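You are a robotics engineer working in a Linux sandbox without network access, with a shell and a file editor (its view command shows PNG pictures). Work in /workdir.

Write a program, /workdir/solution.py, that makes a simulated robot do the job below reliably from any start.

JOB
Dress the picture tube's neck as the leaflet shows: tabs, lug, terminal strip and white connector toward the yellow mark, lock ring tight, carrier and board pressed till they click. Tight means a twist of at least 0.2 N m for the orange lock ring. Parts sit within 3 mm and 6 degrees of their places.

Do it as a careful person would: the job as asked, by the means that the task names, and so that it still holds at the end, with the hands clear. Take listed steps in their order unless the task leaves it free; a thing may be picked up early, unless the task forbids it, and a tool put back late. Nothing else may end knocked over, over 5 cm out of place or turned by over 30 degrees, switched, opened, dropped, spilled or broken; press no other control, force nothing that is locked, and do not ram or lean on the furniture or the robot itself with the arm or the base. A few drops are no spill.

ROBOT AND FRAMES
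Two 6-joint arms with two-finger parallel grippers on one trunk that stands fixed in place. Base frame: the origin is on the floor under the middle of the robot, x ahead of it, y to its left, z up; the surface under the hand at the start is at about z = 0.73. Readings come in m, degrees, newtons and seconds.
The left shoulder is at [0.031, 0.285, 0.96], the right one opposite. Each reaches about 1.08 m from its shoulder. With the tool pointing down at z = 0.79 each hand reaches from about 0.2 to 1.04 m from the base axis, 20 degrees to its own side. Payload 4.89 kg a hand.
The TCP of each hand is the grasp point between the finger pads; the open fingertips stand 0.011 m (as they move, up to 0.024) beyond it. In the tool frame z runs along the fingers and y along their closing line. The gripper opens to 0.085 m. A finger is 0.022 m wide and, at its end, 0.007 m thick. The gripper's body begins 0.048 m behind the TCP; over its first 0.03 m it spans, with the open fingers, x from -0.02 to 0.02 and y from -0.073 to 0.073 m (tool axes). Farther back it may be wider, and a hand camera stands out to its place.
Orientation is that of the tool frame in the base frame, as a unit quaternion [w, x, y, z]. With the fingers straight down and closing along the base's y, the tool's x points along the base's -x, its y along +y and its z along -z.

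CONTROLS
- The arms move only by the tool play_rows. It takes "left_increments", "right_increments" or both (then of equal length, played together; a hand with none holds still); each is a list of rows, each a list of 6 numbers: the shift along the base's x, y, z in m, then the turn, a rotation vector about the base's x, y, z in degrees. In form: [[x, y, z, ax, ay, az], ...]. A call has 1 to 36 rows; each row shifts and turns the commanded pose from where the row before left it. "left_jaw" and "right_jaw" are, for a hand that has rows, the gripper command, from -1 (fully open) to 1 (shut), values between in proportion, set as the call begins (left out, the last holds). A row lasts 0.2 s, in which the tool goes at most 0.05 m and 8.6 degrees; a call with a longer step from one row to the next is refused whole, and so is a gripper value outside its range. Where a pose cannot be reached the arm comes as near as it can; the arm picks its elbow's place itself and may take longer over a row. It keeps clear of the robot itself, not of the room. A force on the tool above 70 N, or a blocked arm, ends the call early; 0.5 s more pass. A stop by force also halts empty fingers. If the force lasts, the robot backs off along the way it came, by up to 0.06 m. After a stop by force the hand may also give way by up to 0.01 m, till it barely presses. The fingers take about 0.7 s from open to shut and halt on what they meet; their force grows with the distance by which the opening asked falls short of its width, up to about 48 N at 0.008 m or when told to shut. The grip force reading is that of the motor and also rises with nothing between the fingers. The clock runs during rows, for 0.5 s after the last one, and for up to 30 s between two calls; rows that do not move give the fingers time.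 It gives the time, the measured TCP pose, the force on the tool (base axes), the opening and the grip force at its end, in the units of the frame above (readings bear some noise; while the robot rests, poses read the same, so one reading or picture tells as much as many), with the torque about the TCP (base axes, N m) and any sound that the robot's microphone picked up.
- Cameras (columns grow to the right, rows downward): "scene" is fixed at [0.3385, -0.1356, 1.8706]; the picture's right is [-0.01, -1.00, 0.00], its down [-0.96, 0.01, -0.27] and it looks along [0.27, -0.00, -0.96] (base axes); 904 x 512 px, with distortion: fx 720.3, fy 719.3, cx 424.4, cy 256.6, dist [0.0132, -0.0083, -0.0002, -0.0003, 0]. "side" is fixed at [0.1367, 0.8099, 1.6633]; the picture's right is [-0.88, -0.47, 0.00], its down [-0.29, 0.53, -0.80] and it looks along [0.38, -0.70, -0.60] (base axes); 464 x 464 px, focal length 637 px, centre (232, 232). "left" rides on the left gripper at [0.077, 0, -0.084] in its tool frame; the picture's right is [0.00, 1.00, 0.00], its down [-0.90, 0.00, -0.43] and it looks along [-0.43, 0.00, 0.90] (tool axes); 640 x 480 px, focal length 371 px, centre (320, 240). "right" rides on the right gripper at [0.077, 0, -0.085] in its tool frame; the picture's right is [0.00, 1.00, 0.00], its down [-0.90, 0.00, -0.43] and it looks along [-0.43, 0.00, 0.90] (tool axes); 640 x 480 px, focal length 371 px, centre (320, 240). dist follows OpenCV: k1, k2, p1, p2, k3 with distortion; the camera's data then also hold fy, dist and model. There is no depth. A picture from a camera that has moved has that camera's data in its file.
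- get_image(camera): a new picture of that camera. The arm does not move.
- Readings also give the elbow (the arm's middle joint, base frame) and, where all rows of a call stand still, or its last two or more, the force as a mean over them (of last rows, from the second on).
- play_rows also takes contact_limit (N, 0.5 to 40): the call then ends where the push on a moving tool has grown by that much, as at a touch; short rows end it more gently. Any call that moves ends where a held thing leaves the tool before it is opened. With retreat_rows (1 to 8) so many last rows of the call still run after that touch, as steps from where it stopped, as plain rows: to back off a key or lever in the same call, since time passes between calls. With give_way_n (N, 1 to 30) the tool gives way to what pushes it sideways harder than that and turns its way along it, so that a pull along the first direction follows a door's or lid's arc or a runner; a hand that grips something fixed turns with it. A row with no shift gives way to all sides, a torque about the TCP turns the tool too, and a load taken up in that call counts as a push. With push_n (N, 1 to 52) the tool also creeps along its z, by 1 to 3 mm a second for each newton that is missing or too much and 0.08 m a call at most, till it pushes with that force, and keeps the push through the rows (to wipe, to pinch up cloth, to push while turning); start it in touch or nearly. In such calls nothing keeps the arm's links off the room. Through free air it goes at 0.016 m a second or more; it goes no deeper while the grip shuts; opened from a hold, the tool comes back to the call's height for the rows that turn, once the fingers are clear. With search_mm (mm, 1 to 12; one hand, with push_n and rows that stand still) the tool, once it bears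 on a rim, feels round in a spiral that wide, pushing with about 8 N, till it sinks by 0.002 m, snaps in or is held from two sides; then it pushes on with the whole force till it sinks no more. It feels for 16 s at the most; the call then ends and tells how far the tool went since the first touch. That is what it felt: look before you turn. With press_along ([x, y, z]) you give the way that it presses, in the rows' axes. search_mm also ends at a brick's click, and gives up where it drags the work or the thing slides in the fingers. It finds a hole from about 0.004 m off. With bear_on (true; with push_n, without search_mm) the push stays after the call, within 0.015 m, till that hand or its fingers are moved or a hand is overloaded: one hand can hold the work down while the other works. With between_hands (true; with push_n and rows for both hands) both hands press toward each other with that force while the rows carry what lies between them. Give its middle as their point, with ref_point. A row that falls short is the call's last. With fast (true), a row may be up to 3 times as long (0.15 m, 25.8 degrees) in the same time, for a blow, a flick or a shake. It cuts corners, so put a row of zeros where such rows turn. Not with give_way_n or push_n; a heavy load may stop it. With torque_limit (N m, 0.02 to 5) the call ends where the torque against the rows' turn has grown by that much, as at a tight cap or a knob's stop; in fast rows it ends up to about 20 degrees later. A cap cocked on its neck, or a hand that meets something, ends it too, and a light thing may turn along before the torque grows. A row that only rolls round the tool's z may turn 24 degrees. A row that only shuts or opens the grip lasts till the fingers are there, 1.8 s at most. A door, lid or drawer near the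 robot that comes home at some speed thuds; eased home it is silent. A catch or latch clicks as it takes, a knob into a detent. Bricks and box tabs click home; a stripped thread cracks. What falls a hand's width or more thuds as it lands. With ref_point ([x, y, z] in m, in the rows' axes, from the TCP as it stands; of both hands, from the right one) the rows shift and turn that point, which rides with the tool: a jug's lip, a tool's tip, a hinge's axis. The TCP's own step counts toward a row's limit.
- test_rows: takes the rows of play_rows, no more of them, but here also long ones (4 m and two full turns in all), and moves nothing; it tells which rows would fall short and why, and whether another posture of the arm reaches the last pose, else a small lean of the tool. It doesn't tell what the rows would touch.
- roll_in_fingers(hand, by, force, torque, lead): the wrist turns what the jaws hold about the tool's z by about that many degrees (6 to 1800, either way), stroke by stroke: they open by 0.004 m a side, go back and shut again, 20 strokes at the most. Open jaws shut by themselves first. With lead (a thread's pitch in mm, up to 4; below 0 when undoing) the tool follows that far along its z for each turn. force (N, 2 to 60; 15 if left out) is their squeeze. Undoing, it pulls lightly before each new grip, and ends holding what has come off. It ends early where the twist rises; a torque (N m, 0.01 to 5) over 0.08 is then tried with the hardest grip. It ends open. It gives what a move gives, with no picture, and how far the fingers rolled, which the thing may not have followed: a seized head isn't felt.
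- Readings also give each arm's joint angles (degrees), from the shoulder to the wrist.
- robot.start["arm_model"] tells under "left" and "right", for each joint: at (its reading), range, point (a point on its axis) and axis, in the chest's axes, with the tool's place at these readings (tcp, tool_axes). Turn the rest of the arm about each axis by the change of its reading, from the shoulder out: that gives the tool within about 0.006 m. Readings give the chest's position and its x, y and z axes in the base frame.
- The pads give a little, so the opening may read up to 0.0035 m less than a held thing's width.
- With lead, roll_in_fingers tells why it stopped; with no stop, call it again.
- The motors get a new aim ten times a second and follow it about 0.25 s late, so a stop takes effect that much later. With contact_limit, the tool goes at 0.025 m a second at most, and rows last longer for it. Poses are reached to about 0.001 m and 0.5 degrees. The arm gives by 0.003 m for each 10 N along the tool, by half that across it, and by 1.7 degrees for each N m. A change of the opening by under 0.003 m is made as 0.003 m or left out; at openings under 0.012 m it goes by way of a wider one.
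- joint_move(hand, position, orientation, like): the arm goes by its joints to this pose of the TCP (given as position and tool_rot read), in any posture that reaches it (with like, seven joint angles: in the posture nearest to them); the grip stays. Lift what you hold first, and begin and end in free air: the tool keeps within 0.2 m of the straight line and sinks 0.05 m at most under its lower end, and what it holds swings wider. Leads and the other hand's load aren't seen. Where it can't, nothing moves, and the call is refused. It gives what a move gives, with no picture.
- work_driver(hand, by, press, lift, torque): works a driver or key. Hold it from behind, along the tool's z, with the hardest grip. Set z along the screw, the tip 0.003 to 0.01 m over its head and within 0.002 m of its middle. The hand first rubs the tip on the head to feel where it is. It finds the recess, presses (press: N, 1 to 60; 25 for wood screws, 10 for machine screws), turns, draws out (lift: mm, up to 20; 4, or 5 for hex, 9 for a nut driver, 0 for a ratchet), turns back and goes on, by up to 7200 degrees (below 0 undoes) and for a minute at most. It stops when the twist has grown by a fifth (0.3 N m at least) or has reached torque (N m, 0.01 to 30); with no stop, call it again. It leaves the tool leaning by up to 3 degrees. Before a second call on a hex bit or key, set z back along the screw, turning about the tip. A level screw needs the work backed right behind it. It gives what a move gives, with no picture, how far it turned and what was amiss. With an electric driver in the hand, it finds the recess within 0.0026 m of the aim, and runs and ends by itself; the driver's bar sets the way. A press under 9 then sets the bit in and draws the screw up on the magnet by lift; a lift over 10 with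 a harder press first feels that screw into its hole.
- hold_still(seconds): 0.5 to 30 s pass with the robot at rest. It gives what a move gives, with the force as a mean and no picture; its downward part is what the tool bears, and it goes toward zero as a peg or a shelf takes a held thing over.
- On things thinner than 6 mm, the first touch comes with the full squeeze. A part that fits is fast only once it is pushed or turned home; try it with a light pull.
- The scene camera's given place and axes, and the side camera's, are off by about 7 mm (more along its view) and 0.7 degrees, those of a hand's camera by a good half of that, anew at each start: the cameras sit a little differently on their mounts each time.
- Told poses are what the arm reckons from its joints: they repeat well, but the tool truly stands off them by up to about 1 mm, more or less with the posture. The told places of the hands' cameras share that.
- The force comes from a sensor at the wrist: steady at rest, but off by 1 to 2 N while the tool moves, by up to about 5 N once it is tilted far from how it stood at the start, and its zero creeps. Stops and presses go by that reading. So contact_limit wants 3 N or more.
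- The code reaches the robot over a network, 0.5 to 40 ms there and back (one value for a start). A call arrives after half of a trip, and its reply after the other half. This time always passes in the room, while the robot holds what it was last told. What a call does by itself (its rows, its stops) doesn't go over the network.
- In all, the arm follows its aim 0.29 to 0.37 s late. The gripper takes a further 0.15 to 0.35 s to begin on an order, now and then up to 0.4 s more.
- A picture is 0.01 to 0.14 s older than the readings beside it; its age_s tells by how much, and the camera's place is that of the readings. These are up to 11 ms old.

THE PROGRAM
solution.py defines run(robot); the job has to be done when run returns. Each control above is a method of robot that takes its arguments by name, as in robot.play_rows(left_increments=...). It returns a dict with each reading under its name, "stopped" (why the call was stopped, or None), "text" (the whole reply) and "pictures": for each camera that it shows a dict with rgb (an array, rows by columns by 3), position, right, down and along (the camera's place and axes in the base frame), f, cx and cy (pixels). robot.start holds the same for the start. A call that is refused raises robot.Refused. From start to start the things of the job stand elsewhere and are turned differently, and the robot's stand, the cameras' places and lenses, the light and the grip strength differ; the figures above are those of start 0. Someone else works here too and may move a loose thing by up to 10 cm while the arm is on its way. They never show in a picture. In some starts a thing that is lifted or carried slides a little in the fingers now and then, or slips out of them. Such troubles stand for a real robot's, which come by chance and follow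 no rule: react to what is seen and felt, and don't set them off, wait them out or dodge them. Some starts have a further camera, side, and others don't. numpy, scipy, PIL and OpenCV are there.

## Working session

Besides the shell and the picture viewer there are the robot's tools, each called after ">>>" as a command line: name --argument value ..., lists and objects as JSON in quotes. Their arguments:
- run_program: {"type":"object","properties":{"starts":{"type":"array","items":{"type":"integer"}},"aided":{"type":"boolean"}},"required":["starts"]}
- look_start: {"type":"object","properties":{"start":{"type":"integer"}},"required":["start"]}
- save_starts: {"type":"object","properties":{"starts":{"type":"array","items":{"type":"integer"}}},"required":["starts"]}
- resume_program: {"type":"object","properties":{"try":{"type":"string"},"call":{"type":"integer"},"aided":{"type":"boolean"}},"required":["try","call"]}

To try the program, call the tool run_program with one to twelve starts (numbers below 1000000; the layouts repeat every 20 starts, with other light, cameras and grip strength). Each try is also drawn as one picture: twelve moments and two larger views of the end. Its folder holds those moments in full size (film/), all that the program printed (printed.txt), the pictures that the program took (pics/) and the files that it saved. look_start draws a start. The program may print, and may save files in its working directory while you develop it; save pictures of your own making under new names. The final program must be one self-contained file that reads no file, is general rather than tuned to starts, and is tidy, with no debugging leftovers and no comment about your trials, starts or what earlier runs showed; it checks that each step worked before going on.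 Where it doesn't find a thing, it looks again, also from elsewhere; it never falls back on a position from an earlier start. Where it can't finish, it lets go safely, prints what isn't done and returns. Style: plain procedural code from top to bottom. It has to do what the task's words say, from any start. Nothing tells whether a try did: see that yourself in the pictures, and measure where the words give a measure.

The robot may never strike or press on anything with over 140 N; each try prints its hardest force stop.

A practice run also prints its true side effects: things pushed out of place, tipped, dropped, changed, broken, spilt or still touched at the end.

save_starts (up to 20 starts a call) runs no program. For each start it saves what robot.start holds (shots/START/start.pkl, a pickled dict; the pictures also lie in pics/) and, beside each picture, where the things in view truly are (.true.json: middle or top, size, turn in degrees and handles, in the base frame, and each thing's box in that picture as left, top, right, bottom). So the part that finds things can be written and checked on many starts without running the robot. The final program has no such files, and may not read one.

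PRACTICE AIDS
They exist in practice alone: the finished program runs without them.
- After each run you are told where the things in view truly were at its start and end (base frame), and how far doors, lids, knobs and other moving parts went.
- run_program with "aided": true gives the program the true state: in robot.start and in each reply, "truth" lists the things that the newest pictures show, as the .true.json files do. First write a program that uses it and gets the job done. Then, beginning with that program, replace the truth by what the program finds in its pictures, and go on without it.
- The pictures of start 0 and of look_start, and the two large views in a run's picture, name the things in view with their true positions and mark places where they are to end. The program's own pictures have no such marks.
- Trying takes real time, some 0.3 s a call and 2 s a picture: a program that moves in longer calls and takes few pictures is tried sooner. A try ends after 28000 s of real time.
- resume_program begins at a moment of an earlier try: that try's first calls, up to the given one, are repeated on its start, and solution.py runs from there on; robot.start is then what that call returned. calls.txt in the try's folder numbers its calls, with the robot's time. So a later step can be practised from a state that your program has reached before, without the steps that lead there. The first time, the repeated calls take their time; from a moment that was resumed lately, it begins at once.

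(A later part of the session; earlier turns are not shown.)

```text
   >> ['heard: thud', 'stopped in row 15 (right hand): the held thing left the tool; the commanded pose is now th']
SLID board over [-106.7   51.8  205.9   91.8    0. ] t 291.6 299.6 [ 0.6803 -0.1456  0.9675] 0.0
LOST board (array([ 0.648, -0.033,  0.74 ]), -8.0, 0)
                                                                                                                                                                                                                                                                                                                                                                                                                                                                                                                                                                                                                                                                                                                                                                                                                                                                                                                                                                                                                                                                                                                                                                                                                                                                                                                                                                                                                                                                                                                                                            .

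start 4: the program ran to its end; ended at 281 s after 222 calls; force stops 0; side effects: none; picture: runs/014_start4/film.png
truly, at the start (base frame, m): black degaussing coil middle [0.797, -0.477, 0.741], turned -72.0 degrees; copper deflection yoke middle [0.71, 0.005, 0.752], turned -20.0 degrees; steel clamp band middle [0.546, 0.03, 0.756], turned -130.0 degrees; red magnet ring middle [0.627, -0.322, 0.754], turned -40.0 degrees; white spacer ring middle [0.549, 0.103, 0.754], turned -90.0 degrees; green magnet ring middle [0.625, 0.024, 0.754], turned -65.0 degrees; white spacer ring middle [0.631, -0.393, 0.754], turned -90.0 degrees; blue magnet ring middle [0.544, -0.313, 0.754], turned -125.0 degrees; black ring carrier middle [0.631, 0.103, 0.771], turned 90.0 degrees; orange lock ring middle [0.549, -0.393, 0.757], turned 90.0 degrees; green neck board middle [0.737, 0.166, 0.74], turned 33.0 degrees; folded teal t-shirt middle [0.483, 0.383, 0.759], turned -89.0 degrees
truly, at the end (base frame, m): black degaussing coil middle [0.797, -0.477, 0.741], turned -72.0 degrees; copper deflection yoke middle [0.63, -0.145, 0.833], turned -90.0 degrees; steel clamp band middle [0.627, -0.145, 0.849], turned -90.0 degrees; red magnet ring middle [0.624, -0.145, 0.862], turned -90.0 degrees; white spacer ring middle [0.63, -0.144, 0.877], turned -90.0 degrees; green magnet ring middle [0.623, -0.145, 0.872], turned -88.0 degrees; white spacer ring middle [0.63, -0.146, 0.867], turned -90.0 degrees; blue magnet ring middle [0.624, -0.145, 0.882], turned -90.0 degrees; black ring carrier middle [0.63, -0.145, 0.875], turned 90.0 degrees; orange lock ring middle [0.63, -0.145, 0.894], turned 90.0 degrees; green neck board middle [0.737, 0.166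, 0.74], turned 33.0 degrees; picture tube leaflet middle [0.847, -0.098, 0.863], turned -90.0 degrees; folded teal t-shirt middle [0.483, 0.383, 0.759], turned -89.0 degrees; folded teal t-shirt middle [0.491, 0.386, 0.739], turned -91.0 degrees
AX [ 0.63  -0.145]
end yoke 0.8737 (array([ 0.63 , -0.145,  0.833]), (-90.0, 0))
end band 0.8747 (array([ 0.631, -0.145,  0.849]), (-90.0, 0))
   >> ['heard: snap']
press carrier [-4.3, -1.7, 20.6] -0.0014 43.8
end carrier 0.8857 (array([ 0.63 , -0.145,  0.875]), (90.0, 0))
end red 0.883 (array([ 0.631, -0.145,  0.862]), (-90.0, 0))
end spacer 0.8879 (array([ 0.63 , -0.146,  0.867]), (-90.0, 0))
end green mag 0.8927 (array([ 0.631, -0.144,  0.872]), (-90.0, 0))
end spacer 0.8979 (array([ 0.63 , -0.144,  0.877]), (-90.0, 0))
end blue 0.9029 (array([ 0.631, -0.145,  0.882]), (-90.0, 0))
end lock 0.9159 (array([ 0.63 , -0.145,  0.894]), (90.0, 0))
                                                                                                                                                                                                                                                                                                                                                                                                                                                                                                                                                                                                                                                                                                                                                                                                                                                                                                                                                                                                                                                                                                                                                                                                                                                                                                                                                                                                                                                                                                                                                            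.

start 5: the program ran to its end; ended at 289 s after 223 calls; force stops 0; side effects: none; picture: runs/014_start5/film.png
truly, at the start (base frame, m): black degaussing coil middle [0.859, -0.445, 0.741], turned 11.0 degrees; copper deflection yoke middle [0.76, 0.005, 0.752], turned -20.0 degrees; steel clamp band middle [0.596, 0.029, 0.756], turned -130.0 degrees; red magnet ring middle [0.677, -0.322, 0.754], turned -40.0 degrees; white spacer ring middle [0.599, 0.103, 0.754], turned -90.0 degrees; green magnet ring middle [0.675, 0.024, 0.754], turned -65.0 degrees; white spacer ring middle [0.681, -0.393, 0.754], turned -90.0 degrees; blue magnet ring middle [0.594, -0.313, 0.754], turned -125.0 degrees; black ring carrier middle [0.681, 0.103, 0.771], turned 90.0 degrees; orange lock ring middle [0.599, -0.393, 0.757], turned 90.0 degrees; green neck board middle [0.765, 0.1, 0.74], turned -70.0 degrees; folded teal t-shirt middle [0.534, 0.383, 0.759], turned -89.0 degrees; folded teal t-shirt middle [0.541, 0.386, 0.739], turned -91.0 degrees
truly, at the end (base frame, m): black degaussing coil middle [0.859, -0.445, 0.741], turned 11.0 degrees; copper deflection yoke middle [0.68, -0.145, 0.833], turned -86.0 degrees; steel clamp band middle [0.676, -0.145, 0.849], turned -91.0 degrees; red magnet ring middle [0.673, -0.145, 0.862], turned -90.0 degrees; white spacer ring middle [0.68, -0.145, 0.877], turned -90.0 degrees; green magnet ring middle [0.674, -0.145, 0.872], turned -90.0 degrees; white spacer ring middle [0.68, -0.145, 0.867], turned -89.0 degrees; blue magnet ring middle [0.673, -0.145, 0.882], turned -90.0 degrees; black ring carrier middle [0.68, -0.145, 0.875], turned 90.0 degrees; orange lock ring middle [0.68, -0.145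, 0.894], turned 90.0 degrees; green neck board middle [0.765, 0.1, 0.74], turned -70.0 degrees; picture tube leaflet middle [0.894, -0.1, 0.863], turned -90.0 degrees; folded teal t-shirt middle [0.534, 0.383, 0.759], turned -89.0 degrees; folded teal t-shirt middle [0.541, 0.386, 0.739], turned -91.0 degrees
AX [ 0.68  -0.145]
SLID yoke lifted [ 0.2 -0.4  0.9  5.   1. ] t 41.9 45.1 [0.7593 0.0047 0.9999] 0.0272
SLID yoke over [0.2 0.3 0.8 4.8 1. ] t 41.9 48.6 [ 0.6797 -0.1452  0.9968] 0.0272
end yoke 0.874 (array([ 0.68 , -0.145,  0.833]), (-85.0, 0))
end band 0.8728 (array([ 0.68 , -0.145,  0.849]), (-91.0, 0))
   >> ['heard: snap']
press carrier [-4.0, -2.1, 23.9] -0.0015 43.5
end carrier 0.8845 (array([ 0.68 , -0.145,  0.875]), (90.0, 0))
end red 0.8906 (array([ 0.68 , -0.145,  0.862]), (-90.0, 0))
end spacer 0.8879 (array([ 0.68 , -0.145,  0.867]), (-90.0, 0))
end green mag 0.893 (array([ 0.68 , -0.145,  0.872]), (-90.0, 0))
end spacer 0.8976 (array([ 0.68 , -0.145,  0.877]), (-90.0, 0))
end blue 0.9029 (array([ 0.68 , -0.145,  0.882]), (-90.0, 0))
end lock 0.9153 (array([ 0.68 , -0.145,  0.894]), (90.0, 0))
                                                                                                                                                                                                                                                                                                                                                                                                                                                                                                                                                                                                                                                                                                                                                                                                                                                                                                                                                                                                                                                                                                                                                                                                                                                                                                                    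                                                                                                                                                                                                                                        .

start 7: the program ran to its end; ended at 279 s after 222 calls; force stops 0; side effects: none; picture: runs/014_start7/film.png
truly, at the start (base frame, m): black degaussing coil middle [0.793, -0.589, 0.735], turned -156.0 degrees; copper deflection yoke middle [0.71, -0.095, 0.752], turned -20.0 degrees; steel clamp band middle [0.546, -0.071, 0.756], turned -130.0 degrees; red magnet ring middle [0.627, -0.422, 0.754], turned -40.0 degrees; white spacer ring middle [0.549, 0.003, 0.754], turned -90.0 degrees; green magnet ring middle [0.625, -0.076, 0.754], turned -65.0 degrees; white spacer ring middle [0.631, -0.493, 0.754], turned -90.0 degrees; blue magnet ring middle [0.544, -0.413, 0.754], turned -125.0 degrees; black ring carrier middle [0.631, 0.003, 0.771], turned 90.0 degrees; orange lock ring middle [0.549, -0.493, 0.757], turned 90.0 degrees; green neck board middle [0.783, 0.06, 0.74], turned -175.0 degrees; folded teal t-shirt middle [0.484, 0.283, 0.759], turned -89.0 degrees; folded teal t-shirt middle [0.491, 0.286, 0.739], turned -91.0 degrees
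truly, at the end (base frame, m): black degaussing coil middle [0.793, -0.589, 0.735], turned -156.0 degrees; copper deflection yoke middle [0.63, -0.245, 0.833], turned -84.0 degrees; steel clamp band middle [0.626, -0.244, 0.849], turned -90.0 degrees; red magnet ring middle [0.624, -0.245, 0.862], turned -89.0 degrees; white spacer ring middle [0.63, -0.245, 0.877], turned -90.0 degrees; green magnet ring middle [0.623, -0.245, 0.872], turned -90.0 degrees; white spacer ring middle [0.63, -0.245, 0.867], turned -90.0 degrees; blue magnet ring middle [0.623, -0.245, 0.882], turned -90.0 degrees; black ring carrier middle [0.63, -0.245, 0.875], turned 90.0 degrees; orange lock ring middle [0.63, -0.245, 0.894], turned 90.0 degrees; green neck board middle [0.783, 0.06, 0.74], turned -175.0 degrees; picture tube leaflet middle [0.844, -0.2, 0.863], turned -90.0 degrees; folded teal t-shirt middle [0.484, 0.283, 0.759], turned -89.0 degrees; folded teal t-shirt middle [0.491, 0.286, 0.739], turned -91.0 degrees
AX [ 0.63  -0.245]
SLID yoke lifted [0.  0.1 1.6 5.  1. ] t 41.2 44.4 [ 0.7094 -0.0945  0.9998] 0.0272
SLID yoke over [0.  0.3 0.9 5.3 0. ] t 41.2 48.0 [ 0.6298 -0.2443  0.9961] 0.0272
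end yoke 0.9058 (array([ 0.63 , -0.245,  0.833]), (-84.0, 0))
end band 0.876 (array([ 0.63 , -0.244,  0.849]), (-90.0, 0))
   >> ['heard: snap']
press carrier [-4.8, 1.7, 25.0] -0.0014 49.1
end carrier 0.8869 (array([ 0.63 , -0.245,  0.875]), (90.0, 0))
end red 0.8834 (array([ 0.631, -0.245,  0.862]), (-89.0, 0))
end spacer 0.9074 (array([ 0.63 , -0.245,  0.867]), (-90.0, 0))
end green mag 0.8932 (array([ 0.63 , -0.245,  0.872]), (-90.0, 0))
end spacer 0.9126 (array([ 0.63 , -0.245,  0.877]), (-90.0, 0))
end blue 0.9032 (array([ 0.63 , -0.245,  0.882]), (-90.0, 0))
end lock 0.9162 (array([ 0.63 , -0.245,  0.894]), (90.0, 0))
                                                                                                                                                                                                                                                                                                                                                                                                                                                                                                                                                                                                                                                                                                                                                                                                                                                                                                                                                                                                                                                                                                                                                                                                                                                                                                                                                                                                                                                                                                                                                            .

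start 8: the program ran to its end; ended at 287 s after 233 calls; force stops 0; side effects: none; picture: runs/014_start8/film.png
truly, at the start (base frame, m): black degaussing coil middle [0.807, -0.448, 0.741], turned 7.0 degrees; copper deflection yoke middle [0.505, -0.213, 0.752], turned -7.0 degrees; steel clamp band middle [0.546, -0.021, 0.756], turned -130.0 degrees; red magnet ring middle [0.627, -0.373, 0.754], turned -41.0 degrees; white spacer ring middle [0.549, 0.053, 0.754], turned -90.0 degrees; green magnet ring middle [0.625, -0.026, 0.754], turned -65.0 degrees; white spacer ring middle [0.631, -0.443, 0.754], turned -90.0 degrees; blue magnet ring middle [0.544, -0.363, 0.754], turned -125.0 degrees; black ring carrier middle [0.631, 0.053, 0.771], turned 90.0 degrees; orange lock ring middle [0.549, -0.443, 0.757], turned 90.0 degrees; green neck board middle [0.727, 0.111, 0.74], turned -37.0 degrees; folded teal t-shirt middle [0.484, 0.333, 0.759], turned -89.0 degrees
truly, at the end (base frame, m): black degaussing coil middle [0.807, -0.448, 0.741], turned 7.0 degrees; copper deflection yoke middle [0.63, -0.195, 0.833], turned -90.0 degrees; steel clamp band middle [0.626, -0.195, 0.849], turned -89.0 degrees; red magnet ring middle [0.624, -0.195, 0.863], turned -89.0 degrees; white spacer ring middle [0.63, -0.194, 0.878], turned -89.0 degrees; green magnet ring middle [0.624, -0.194, 0.873], turned -90.0 degrees; blue magnet ring middle [0.624, -0.194, 0.883], turned -89.0 degrees; black ring carrier middle [0.63, -0.195, 0.876], turned 91.0 degrees; orange lock ring middle [0.63, -0.195, 0.895], turned 90.0 degrees; green neck board middle [0.727, 0.111, 0.74], turned -37.0 degrees; picture tube leaflet middle [0.842, -0.152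, 0.863], turned -91.0 degrees; folded teal t-shirt middle [0.484, 0.333, 0.759], turned -89.0 degrees; folded teal t-shirt middle [0.491, 0.336, 0.739], turned -91.0 degrees
AX [ 0.63  -0.195]
end yoke 0.8735 (array([ 0.63 , -0.195,  0.833]), (-91.0, 0))
end band 0.8798 (array([ 0.63 , -0.195,  0.849]), (-89.0, 0))
press carrier [-0.5, -4.8, 2.1] -0.026 39.9
end carrier 0.9387 (array([ 0.63 , -0.195,  0.876]), (91.0, 0))
end red 0.9164 (array([ 0.631, -0.196,  0.863]), (-89.0, 0))
end spacer 0.8897 (array([ 0.63 , -0.195,  0.868]), (-90.0, 0))
end green mag 0.8937 (array([ 0.631, -0.194,  0.873]), (-90.0, 0))
end spacer 0.8995 (array([ 0.63 , -0.195,  0.878]), (-90.0, 0))
end blue 0.9038 (array([ 0.631, -0.196,  0.883]), (-90.0, 0))
end lock 0.9168 (array([ 0.63 , -0.195,  0.895]), (90.0, 0))
                                                                                                                                                                                                                                                                                                                                                                                                                                                                                                                                                                                                                                                                                                                                                                                                                                                                                                                                                                                                                                                                                                                                                                                                                                                                                                                                                                                                                                                                                                                                                            .

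start 9: the program ran to its end; ended at 323 s after 260 calls; force stops 0; side effects: none; picture: runs/014_start9/film.png
truly, at the start (base frame, m): black degaussing coil middle [0.854, -0.43, 0.742], turned -153.0 degrees; copper deflection yoke middle [0.76, 0.005, 0.752], turned -20.0 degrees; steel clamp band middle [0.596, 0.03, 0.756], turned -130.0 degrees; red magnet ring middle [0.677, -0.322, 0.754], turned -40.0 degrees; white spacer ring middle [0.599, 0.103, 0.754], turned -90.0 degrees; green magnet ring middle [0.675, 0.024, 0.754], turned -65.0 degrees; white spacer ring middle [0.681, -0.393, 0.754], turned -90.0 degrees; blue magnet ring middle [0.594, -0.313, 0.754], turned -125.0 degrees; black ring carrier middle [0.681, 0.103, 0.771], turned 90.0 degrees; orange lock ring middle [0.599, -0.393, 0.757], turned 90.0 degrees; green neck board middle [0.565, -0.045, 0.74], turned -69.0 degrees
truly, at the end (base frame, m): black degaussing coil middle [0.854, -0.43, 0.742], turned -153.0 degrees; copper deflection yoke middle [0.68, -0.145, 0.833], turned -91.0 degrees; steel clamp band middle [0.676, -0.145, 0.849], turned -90.0 degrees; red magnet ring middle [0.674, -0.145, 0.863], turned -88.0 degrees; white spacer ring middle [0.68, -0.145, 0.878], turned -89.0 degrees; green magnet ring middle [0.674, -0.144, 0.873], turned -89.0 degrees; white spacer ring middle [0.68, -0.145, 0.868], turned -88.0 degrees; blue magnet ring middle [0.673, -0.144, 0.883], turned -89.0 degrees; black ring carrier middle [0.68, -0.145, 0.876], turned 90.0 degrees; orange lock ring middle [0.68, -0.145, 0.895], turned 90.0 degrees; green neck board middle [0.68, -0.145, 0.922], turned -91.0 degrees; picture tube leaflet middle [0.894, -0.1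, 0.863], turned -90.0 degrees; folded teal t-shirt middle [0.533, 0.383, 0.759], turned -89.0 degrees; folded teal t-shirt middle [0.541, 0.386, 0.739], turned -91.0 degrees
AX [ 0.68  -0.145]
end yoke 0.9274 (array([ 0.68 , -0.145,  0.833]), (-91.0, 0))
end band 0.8752 (array([ 0.68 , -0.145,  0.849]), (-90.0, 0))
press carrier [-0.1, -0.2, 0.5] -0.0265 42.4
end carrier 0.9391 (array([ 0.68 , -0.145,  0.876]), (87.0, 0))
end red 0.8841 (array([ 0.681, -0.145,  0.863]), (-89.0, 0))
end spacer 0.8895 (array([ 0.679, -0.145,  0.868]), (-90.0, 0))
end green mag 0.8938 (array([ 0.681, -0.144,  0.873]), (-90.0, 0))
end spacer 0.8993 (array([ 0.68 , -0.145,  0.878]), (-90.0, 0))
end blue 0.9152 (array([ 0.68 , -0.144,  0.883]), (-89.0, 0))
end lock 0.9175 (array([ 0.68 , -0.145,  0.895]), (90.0, 0))
   >> ['heard: snap']
press board [-4.1, -4.5, 16.9] -0.0021 42.1
end board 0.9439 (array([ 0.68 , -0.145,  0.922]), (-91.0, 0))
                                                                                                                                                                                                                                                                                                                                                                                                                                                                                                                                                                                                                                                                                                                                                                                                                                                                                                                                                                                                                                                                                                                                                                                                                                                                                                                                                                                                                                                                                                                         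                                   .

start 11: the program ran to its end; ended at 290 s after 233 calls; force stops 0; side effects: none; picture: runs/014_start11/film.png
truly, at the start (base frame, m): black degaussing coil middle [0.806, -0.499, 0.741], turned 1.0 degrees; copper deflection yoke middle [0.5, -0.128, 0.752], turned -75.0 degrees; steel clamp band middle [0.546, -0.02, 0.756], turned -130.0 degrees; red magnet ring middle [0.627, -0.372, 0.754], turned -40.0 degrees; white spacer ring middle [0.549, 0.053, 0.754], turned -90.0 degrees; green magnet ring middle [0.625, -0.026, 0.754], turned -65.0 degrees; white spacer ring middle [0.631, -0.443, 0.754], turned -90.0 degrees; blue magnet ring middle [0.544, -0.363, 0.754], turned -125.0 degrees; black ring carrier middle [0.631, 0.053, 0.771], turned 90.0 degrees; orange lock ring middle [0.549, -0.443, 0.757], turned 90.0 degrees; green neck board middle [0.751, 0.09, 0.74], turned 122.0 degrees; folded teal t-shirt middle [0.483, 0.333, 0.759], turned -89.0 degrees; folded teal t-shirt middle [0.491, 0.336, 0.739], turned -91.0 degrees
truly, at the end (base frame, m): black degaussing coil middle [0.806, -0.499, 0.741], turned 1.0 degrees; copper deflection yoke middle [0.63, -0.195, 0.833], turned -90.0 degrees; steel clamp band middle [0.627, -0.195, 0.849], turned -90.0 degrees; red magnet ring middle [0.623, -0.195, 0.863], turned -90.0 degrees; white spacer ring middle [0.63, -0.195, 0.878], turned -90.0 degrees; green magnet ring middle [0.623, -0.195, 0.873], turned -90.0 degrees; white spacer ring middle [0.63, -0.195, 0.868], turned -90.0 degrees; blue magnet ring middle [0.623, -0.195, 0.883], turned -90.0 degrees; black ring carrier middle [0.63, -0.195, 0.876], turned 90.0 degrees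; orange lock ring middle [0.63, -0.195, 0.895], turned 90.0 degrees; green neck board middle [0.751, 0.09, 0.74], turned 122.0 degrees; picture tube leaflet middle [0.82, -0.179, 0.863], turned -90.0 degrees; folded teal t-shirt middle [0.483, 0.333, 0.759], turned -89.0 degrees; folded teal t-shirt middle [0.491, 0.336, 0.739], turned -91.0 degrees
AX [ 0.63  -0.195]
end yoke 0.8736 (array([ 0.63 , -0.195,  0.833]), (-90.0, 0))
end band 0.8738 (array([ 0.631, -0.195,  0.849]), (-90.0, 0))
press carrier [-1.1, -0.2, -0.3] -0.0265 36.6
end carrier 0.9368 (array([ 0.63 , -0.195,  0.876]), (90.0, 0))
end red 0.8843 (array([ 0.63 , -0.194,  0.863]), (-90.0, 0))
end spacer 0.8888 (array([ 0.63 , -0.195,  0.868]), (-90.0, 0))
end green mag 0.8944 (array([ 0.63 , -0.195,  0.873]), (-90.0, 0))
end spacer 0.899 (array([ 0.63 , -0.195,  0.878]), (-90.0, 0))
end blue 0.9037 (array([ 0.63 , -0.195,  0.883]), (-90.0, 0))
end lock 0.9171 (array([ 0.63 , -0.195,  0.895]), (90.0, 0))
                                                                                                                                                                                                                                                                                                                                                                                                                                                                                                                                                                                                                                                                                                                                                                                                                                                                                                                                                                                                                                                                                                                                                                                                                                                                                                                                                                                                                                                                        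                                                                                    .

start 14: the program ran to its end; ended at 313 s after 239 calls; force stops 0; side effects: none; picture: runs/014_start14/film.png
truly, at the start (base frame, m): black degaussing coil middle [0.85, -0.467, 0.741], turned -160.0 degrees; copper deflection yoke middle [0.76, 0.005, 0.752], turned -20.0 degrees; steel clamp band middle [0.596, 0.029, 0.756], turned -130.0 degrees; red magnet ring middle [0.677, -0.322, 0.754], turned -40.0 degrees; white spacer ring middle [0.599, 0.103, 0.754], turned -90.0 degrees; green magnet ring middle [0.675, 0.024, 0.754], turned -65.0 degrees; white spacer ring middle [0.681, -0.393, 0.754], turned -90.0 degrees; blue magnet ring middle [0.594, -0.313, 0.754], turned -125.0 degrees; black ring carrier middle [0.681, 0.103, 0.771], turned 90.0 degrees; orange lock ring middle [0.599, -0.393, 0.757], turned 90.0 degrees; green neck board middle [0.593, 0.166, 0.74], turned -168.0 degrees; folded teal t-shirt middle [0.534, 0.383, 0.759], turned -89.0 degrees
truly, at the end (base frame, m): black degaussing coil middle [0.85, -0.467, 0.741], turned -160.0 degrees; copper deflection yoke middle [0.68, -0.145, 0.833], turned -90.0 degrees; steel clamp band middle [0.677, -0.144, 0.849], turned -105.0 degrees; red magnet ring middle [0.673, -0.144, 0.862], turned -91.0 degrees; white spacer ring middle [0.68, -0.145, 0.877], turned -90.0 degrees; green magnet ring middle [0.673, -0.145, 0.872], turned -90.0 degrees; white spacer ring middle [0.681, -0.145, 0.867], turned -90.0 degrees; blue magnet ring middle [0.674, -0.146, 0.882], turned -90.0 degrees; black ring carrier middle [0.68, -0.145, 0.875], turned 90.0 degrees; orange lock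 ring middle [0.68, -0.145, 0.894], turned 104.0 degrees; green neck board middle [0.599, 0.167, 0.74], turned -168.0 degrees; picture tube leaflet middle [0.894, -0.1, 0.863], turned -90.0 degrees; folded teal t-shirt middle [0.534, 0.383, 0.759], turned -89.0 degrees; folded teal t-shirt middle [0.541, 0.386, 0.739], turned -91.0 degrees
 band 0.8747 (array([ 0.68 , -0.145,  0.849]), (-105.0, 0))
   >> ['heard: snap']
press carrier [-7.8, -3.1, 30.6] -0.0015 41.6
end carrier 0.8864 (array([ 0.68 , -0.145,  0.875]), (90.0, 0))
end red 0.9138 (array([ 0.68 , -0.144,  0.862]), (-91.0, 0))
end spacer 0.8996 (array([ 0.68 , -0.144,  0.867]), (-90.0, 0))
end green mag 0.8928 (array([ 0.68 , -0.145,  0.872]), (-91.0, 0))
end spacer 0.8983 (array([ 0.68 , -0.145,  0.877]), (-90.0, 0))
end blue 0.9152 (array([ 0.681, -0.146,  0.882]), (-90.0, 0))
SLID lock over [-0.1  0.3  0.7 13.   0. ] t 276.0 284.1 [ 0.6805 -0.1441  0.962 ] 0.0424
end lock 0.9184 (array([ 0.68 , -0.145,  0.894]), (104.0, 0))
   >> ['stopped in row 3 (right hand): the held thing left the tool; the commanded pose is now the']
SLID board lifted [  2.2   0.3 232.5   0.    0. ] t 306.1 308.9 [0.5933 0.1657 0.9998] 0.0
SLID board over [ 83.6 306.2 205.5 -77.9   0. ] t 306.1 312.8 [ 0.6798 -0.145   0.9724] 0.0
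LOST board (array([0.599, 0.167, 0.74 ]), -168.0, 0)
                                                                                                                                                                                                                                                                                                                                                                                                                                                                                                                                                                                                                                                                                                                                                                                                                                                                                                                                                                                                                                                                                                                                                                                                                                                                                                                                                                                                                                                                                                                                                            .

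start 15: the program ran to its end; ended at 285 s after 225 calls; force stops 0; side effects: none; picture: runs/014_start15/film.png
truly, at the start (base frame, m): black degaussing coil middle [0.837, -0.431, 0.742], turned 147.0 degrees; copper deflection yoke middle [0.564, -0.066, 0.752], turned -7.0 degrees; steel clamp band middle [0.596, 0.03, 0.756], turned -130.0 degrees; red magnet ring middle [0.677, -0.322, 0.754], turned -40.0 degrees; white spacer ring middle [0.599, 0.103, 0.754], turned -90.0 degrees; green magnet ring middle [0.675, 0.024, 0.754], turned -65.0 degrees; white spacer ring middle [0.681, -0.393, 0.754], turned -90.0 degrees; blue magnet ring middle [0.594, -0.313, 0.754], turned -125.0 degrees; black ring carrier middle [0.681, 0.103, 0.771], turned 90.0 degrees; orange lock ring middle [0.599, -0.393, 0.757], turned 90.0 degrees; green neck board middle [0.767, 0.164, 0.74], turned 153.0 degrees; folded teal t-shirt middle [0.533, 0.383, 0.759], turned -89.0 degrees; folded teal t-shirt middle [0.541, 0.386, 0.739], turned -91.0 degrees
truly, at the end (base frame, m): black degaussing coil middle [0.837, -0.431, 0.742], turned 147.0 degrees; copper deflection yoke middle [0.68, -0.145, 0.833], turned -90.0 degrees; steel clamp band middle [0.676, -0.145, 0.849], turned -90.0 degrees; red magnet ring middle [0.673, -0.145, 0.862], turned -89.0 degrees; white spacer ring middle [0.679, -0.145, 0.877], turned -90.0 degrees; green magnet ring middle [0.674, -0.144, 0.872], turned -100.0 degrees; white spacer ring middle [0.68, -0.144, 0.867], turned -90.0 degrees; blue magnet ring middle [0.673, -0.144, 0.882], turned -90.0 degrees; black ring carrier middle [0.68, -0.145, 0.875], turned 90.0 degrees; orange lock ring middle [0.68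, -0.145, 0.894], turned 90.0 degrees; green neck board middle [0.767, 0.164, 0.74], turned 153.0 degrees; picture tube leaflet middle [0.865, -0.11, 0.863], turned -90.0 degrees; folded teal t-shirt middle [0.533, 0.383, 0.759], turned -89.0 degrees; folded teal t-shirt middle [0.541, 0.386, 0.739], turned -91.0 degrees
AX [ 0.68  -0.145]
end yoke 0.9288 (array([ 0.68 , -0.145,  0.833]), (-90.0, 0))
end band 0.8748 (array([ 0.68 , -0.145,  0.849]), (-90.0, 0))
   >> ['heard: snap']
press carrier [-5.9, -4.0, 30.4] -0.0031 38.9
end carrier 0.8861 (array([ 0.68 , -0.145,  0.875]), (90.0, 0))
end red 0.9017 (array([ 0.68 , -0.145,  0.862]), (-89.0, 0))
end spacer 0.8878 (array([ 0.68 , -0.144,  0.867]), (-90.0, 0))
SLID green mag lifted [ 0.9  0.   0.7 -9.   0. ] t 189.3 192.7 [0.6775 0.0286 1.0005] 0.0412
SLID green mag over [ 0.7  0.1  1.  -8.2  0. ] t 189.3 195.2 [ 0.6761 -0.1433  0.9588] 0.0412
end green mag 0.8937 (array([ 0.68 , -0.145,  0.872]), (-100.0, 0))
end spacer 0.8973 (array([ 0.679, -0.145,  0.877]), (-90.0, 0))
end blue 0.9032 (array([ 0.68 , -0.144,  0.882]), (-90.0, 0))
end lock 0.9154 (array([ 0.68 , -0.145,  0.894]), (90.0, 0))
                                                                                                                                                                                                                                                                                                                                                                                                                                                                                                                                                                                                                                                                                                                                                                                                                                                                                                                                                                                                                                                                                                                                                                                                                                                                                   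                                                                                                                                                                                                                                                                         .

start 18: the program ran to its end; ended at 326 s after 261 calls; force stops 0; side effects: none; picture: runs/014_start18/film.png
truly, at the start (base frame, m): black degaussing coil middle [0.824, -0.442, 0.742], turned -50.0 degrees; copper deflection yoke middle [0.76, 0.005, 0.752], turned -20.0 degrees; steel clamp band middle [0.596, 0.029, 0.756], turned -130.0 degrees; red magnet ring middle [0.677, -0.322, 0.754], turned -40.0 degrees; white spacer ring middle [0.599, 0.103, 0.754], turned -90.0 degrees; green magnet ring middle [0.675, 0.024, 0.754], turned -65.0 degrees; white spacer ring middle [0.681, -0.393, 0.754], turned -90.0 degrees; blue magnet ring middle [0.594, -0.313, 0.754], turned -125.0 degrees; black ring carrier middle [0.681, 0.103, 0.771], turned 90.0 degrees; orange lock ring middle [0.599, -0.393, 0.757], turned 90.0 degrees; green neck board middle [0.649, 0.161, 0.74], turned -177.0 degrees; folded teal t-shirt middle [0.534, 0.383, 0.759], turned -89.0 degrees
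truly, at the end (base frame, m): black degaussing coil middle [0.824, -0.442, 0.742], turned -50.0 degrees; copper deflection yoke middle [0.68, -0.145, 0.833], turned -90.0 degrees; steel clamp band middle [0.676, -0.145, 0.849], turned -90.0 degrees; red magnet ring middle [0.675, -0.145, 0.863], turned -90.0 degrees; white spacer ring middle [0.68, -0.146, 0.878], turned -90.0 degrees; green magnet ring middle [0.674, -0.145, 0.873], turned -91.0 degrees; white spacer ring middle [0.68, -0.146, 0.868], turned -90.0 degrees; blue magnet ring middle [0.674, -0.144, 0.883], turned -101.0 degrees; black ring carrier middle [0.68, -0.145, 0.876], turned 90.0 degrees; orange lock ring middle [0.68, -0.145, 0.895], turned 102.0 degrees; green neck board middle [0.68, -0.145, 0.922], turned -90.0 degrees; picture tube leaflet middle [0.894, -0.1, 0.863], turned -90.0 degrees; folded teal t-shirt middle [0.534, 0.383, 0.759], turned -89.0 degrees; folded teal t-shirt middle [0.541, 0.386, 0.739], turned -91.0 degrees
5 (array([ 0.68 , -0.145,  0.833]), (-91.0, 0))
end band 0.8816 (array([ 0.68 , -0.146,  0.852]), (-90.0, 13))
press carrier [1.0, 3.1, 1.6] -0.0258 39.0
end carrier 0.9392 (array([ 0.68 , -0.145,  0.876]), (93.0, 0))
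end red 0.8841 (array([ 0.682, -0.145,  0.863]), (-90.0, 0))
end spacer 0.8894 (array([ 0.68 , -0.146,  0.868]), (-90.0, 0))
end green mag 0.8937 (array([ 0.681, -0.144,  0.873]), (-91.0, 0))
end spacer 0.8993 (array([ 0.68 , -0.146,  0.878]), (-90.0, 0))
SLID blue over [  0.1  -0.3   1.7 -10.9   0. ] t 247.5 253.7 [ 0.6788 -0.1467  0.9578] 0.0406
end blue 0.9046 (array([ 0.68 , -0.145,  0.883]), (-101.0, 0))
SLID lock over [-0.4 -0.4  1.1 12.   0. ] t 272.9 281.1 [ 0.6803 -0.146   0.9621] 0.0429
end lock 0.9177 (array([ 0.68 , -0.145,  0.895]), (102.0, 0))
SLID board over [ 1.  -1.2  2.3  1.   0. ] t 301.5 308.9 [ 0.681  -0.1452  0.966 ] 0.048
   >> ['heard: snap']
press board [1.5, 2.5, 18.6] -0.0013 38.9
end board 0.9466 (array([ 0.68 , -0.145,  0.922]), (-90.0, 0))
                                                                                                                                                                                                                                                                                                                                                                                                                                                                                                                                                                                                                                                                                                                                                                                                                                                                                                                                                                                                                                                                                                                                                                                                                                                                                                                                                                                                                                                                                                                                                            .
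```

```bash
cd /workdir; for d in $(ls -d runs/* | tail -12); do echo $d; grep "SLID\|MOVED\|LOST\|press\|>>" $d/printed.txt | grep -v snap | cut -c1-170; done
```

```text
runs/014_start1
SLID carrier lifted [-0.2  0.1 -0.2  9.   0. ] t 103.5 106.9 [0.6296 0.0533 0.999 ] 0.0281
SLID carrier over [ 0.8 -0.2  0.3  9.   0. ] t 103.5 109.9 [ 0.6286 -0.1944  0.9615] 0.0281
press carrier [-0.6, -1.3, 11.6] -0.0013 40.6
SLID board over [-1.6  0.7  0.6 -0.2  0. ] t 298.9 308.4 [ 0.627  -0.1936  0.9691] 0.0467
press board [-2.3, -4.4, 45.2] -0.0038 40.5
runs/014_start11
press carrier [-1.1, -0.2, -0.3] -0.0265 36.6
runs/014_start14
SLID band lifted [ -0.2   0.6  -0.5 -11.    1. ] t 73.7 77.0 [0.5986 0.0261 0.9988] 0.0333
SLID band over [ -0.3   0.3  -0.2 -10.8   1. ] t 73.7 79.8 [ 0.6794 -0.1451  0.9591] 0.0333
press carrier [-7.8, -3.1, 30.6] -0.0015 41.6
SLID lock over [-0.1  0.3  0.7 13.   0. ] t 276.0 284.1 [ 0.6805 -0.1441  0.962 ] 0.0424
   >> ['stopped in row 3 (right hand): the held thing left the tool; the commanded pose is now the']
SLID board lifted [  2.2   0.3 232.5   0.    0. ] t 306.1 308.9 [0.5933 0.1657 0.9998] 0.0
SLID board over [ 83.6 306.2 205.5 -77.9   0. ] t 306.1 312.8 [ 0.6798 -0.145   0.9724] 0.0
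LOST board (array([0.599, 0.167, 0.74 ]), -168.0, 0)
runs/014_start15
press carrier [-5.9, -4.0, 30.4] -0.0031 38.9
SLID green mag lifted [ 0.9  0.   0.7 -9.   0. ] t 189.3 192.7 [0.6775 0.0286 1.0005] 0.0412
SLID green mag over [ 0.7  0.1  1.  -8.2  0. ] t 189.3 195.2 [ 0.6761 -0.1433  0.9588] 0.0412
runs/014_start18
press carrier [1.0, 3.1, 1.6] -0.0258 39.0
SLID blue over [  0.1  -0.3   1.7 -10.9   0. ] t 247.5 253.7 [ 0.6788 -0.1467  0.9578] 0.0406
SLID lock over [-0.4 -0.4  1.1 12.   0. ] t 272.9 281.1 [ 0.6803 -0.146   0.9621] 0.0429
SLID board over [ 1.  -1.2  2.3  1.   0. ] t 301.5 308.9 [ 0.681  -0.1452  0.966 ] 0.048
press board [1.5, 2.5, 18.6] -0.0013 38.9
runs/014_start2
press carrier [-1.7, 0.7, 17.1] -0.0011 37.4
SLID green mag over [-0.4  0.4  1.1 -6.   0. ] t 193.3 199.4 [ 0.6775 -0.1449  0.9572] 0.0411
press board [-8.5, -9.0, 36.8] -0.0051 38.1
runs/014_start3
   >> ['stopped in row 5 (right hand): the held thing left the tool; the commanded pose is now the']
SLID yoke lifted [ -2.7   6.3 207.    8.    0. ] t 41.1 44.2 [0.7592 0.0049 0.998 ] 0.0
SLID yoke over [-73.6 157.1 204.4  77.7   0. ] t 41.1 47.9 [ 0.6799 -0.1453  0.9956] 0.0
LOST yoke (array([0.754, 0.011, 0.752]), -12.0, 0)
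SLID band over [  0.6   0.4   0.2 -10.    0. ] t 57.0 63.3 [ 0.6797 -0.1456  0.9622] 0.0332
press carrier [1.0, 5.3, 2.2] -0.026 48.6
SLID green mag over [ -0.3   0.1   0.1 -10.8   0. ] t 186.7 192.7 [ 0.6787 -0.1468  0.9574] 0.0409
SLID blue lifted [ 0.4  0.1  0.4 -5.   0. ] t 239.3 242.8 [ 0.5979 -0.3184  1.    ] 0.0415
SLID blue over [-0.1 -0.2  0.4 -5.9  0. ] t 239.3 245.7 [ 0.679  -0.1461  0.958 ] 0.0415
   >> ['heard: thud', 'stopped in row 15 (right hand): the held thing left the tool; the commanded pose is now th']
SLID board over [-106.7   51.8  205.9   91.8    0. ] t 291.6 299.6 [ 0.6803 -0.1456  0.9675] 0.0
LOST board (array([ 0.648, -0.033,  0.74 ]), -8.0, 0)
runs/014_start4
press carrier [-4.3, -1.7, 20.6] -0.0014 43.8
runs/014_start5
SLID yoke lifted [ 0.2 -0.4  0.9  5.   1. ] t 41.9 45.1 [0.7593 0.0047 0.9999] 0.0272
SLID yoke over [0.2 0.3 0.8 4.8 1. ] t 41.9 48.6 [ 0.6797 -0.1452  0.9968] 0.0272
press carrier [-4.0, -2.1, 23.9] -0.0015 43.5
runs/014_start7
SLID yoke lifted [0.  0.1 1.6 5.  1. ] t 41.2 44.4 [ 0.7094 -0.0945  0.9998] 0.0272
SLID yoke over [0.  0.3 0.9 5.3 0. ] t 41.2 48.0 [ 0.6298 -0.2443  0.9961] 0.0272
press carrier [-4.8, 1.7, 25.0] -0.0014 49.1
runs/014_start8
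press carrier [-0.5, -4.8, 2.1] -0.026 39.9
runs/014_start9
press carrier [-0.1, -0.2, 0.5] -0.0265 42.4
press board [-4.1, -4.5, 16.9] -0.0021 42.1
```

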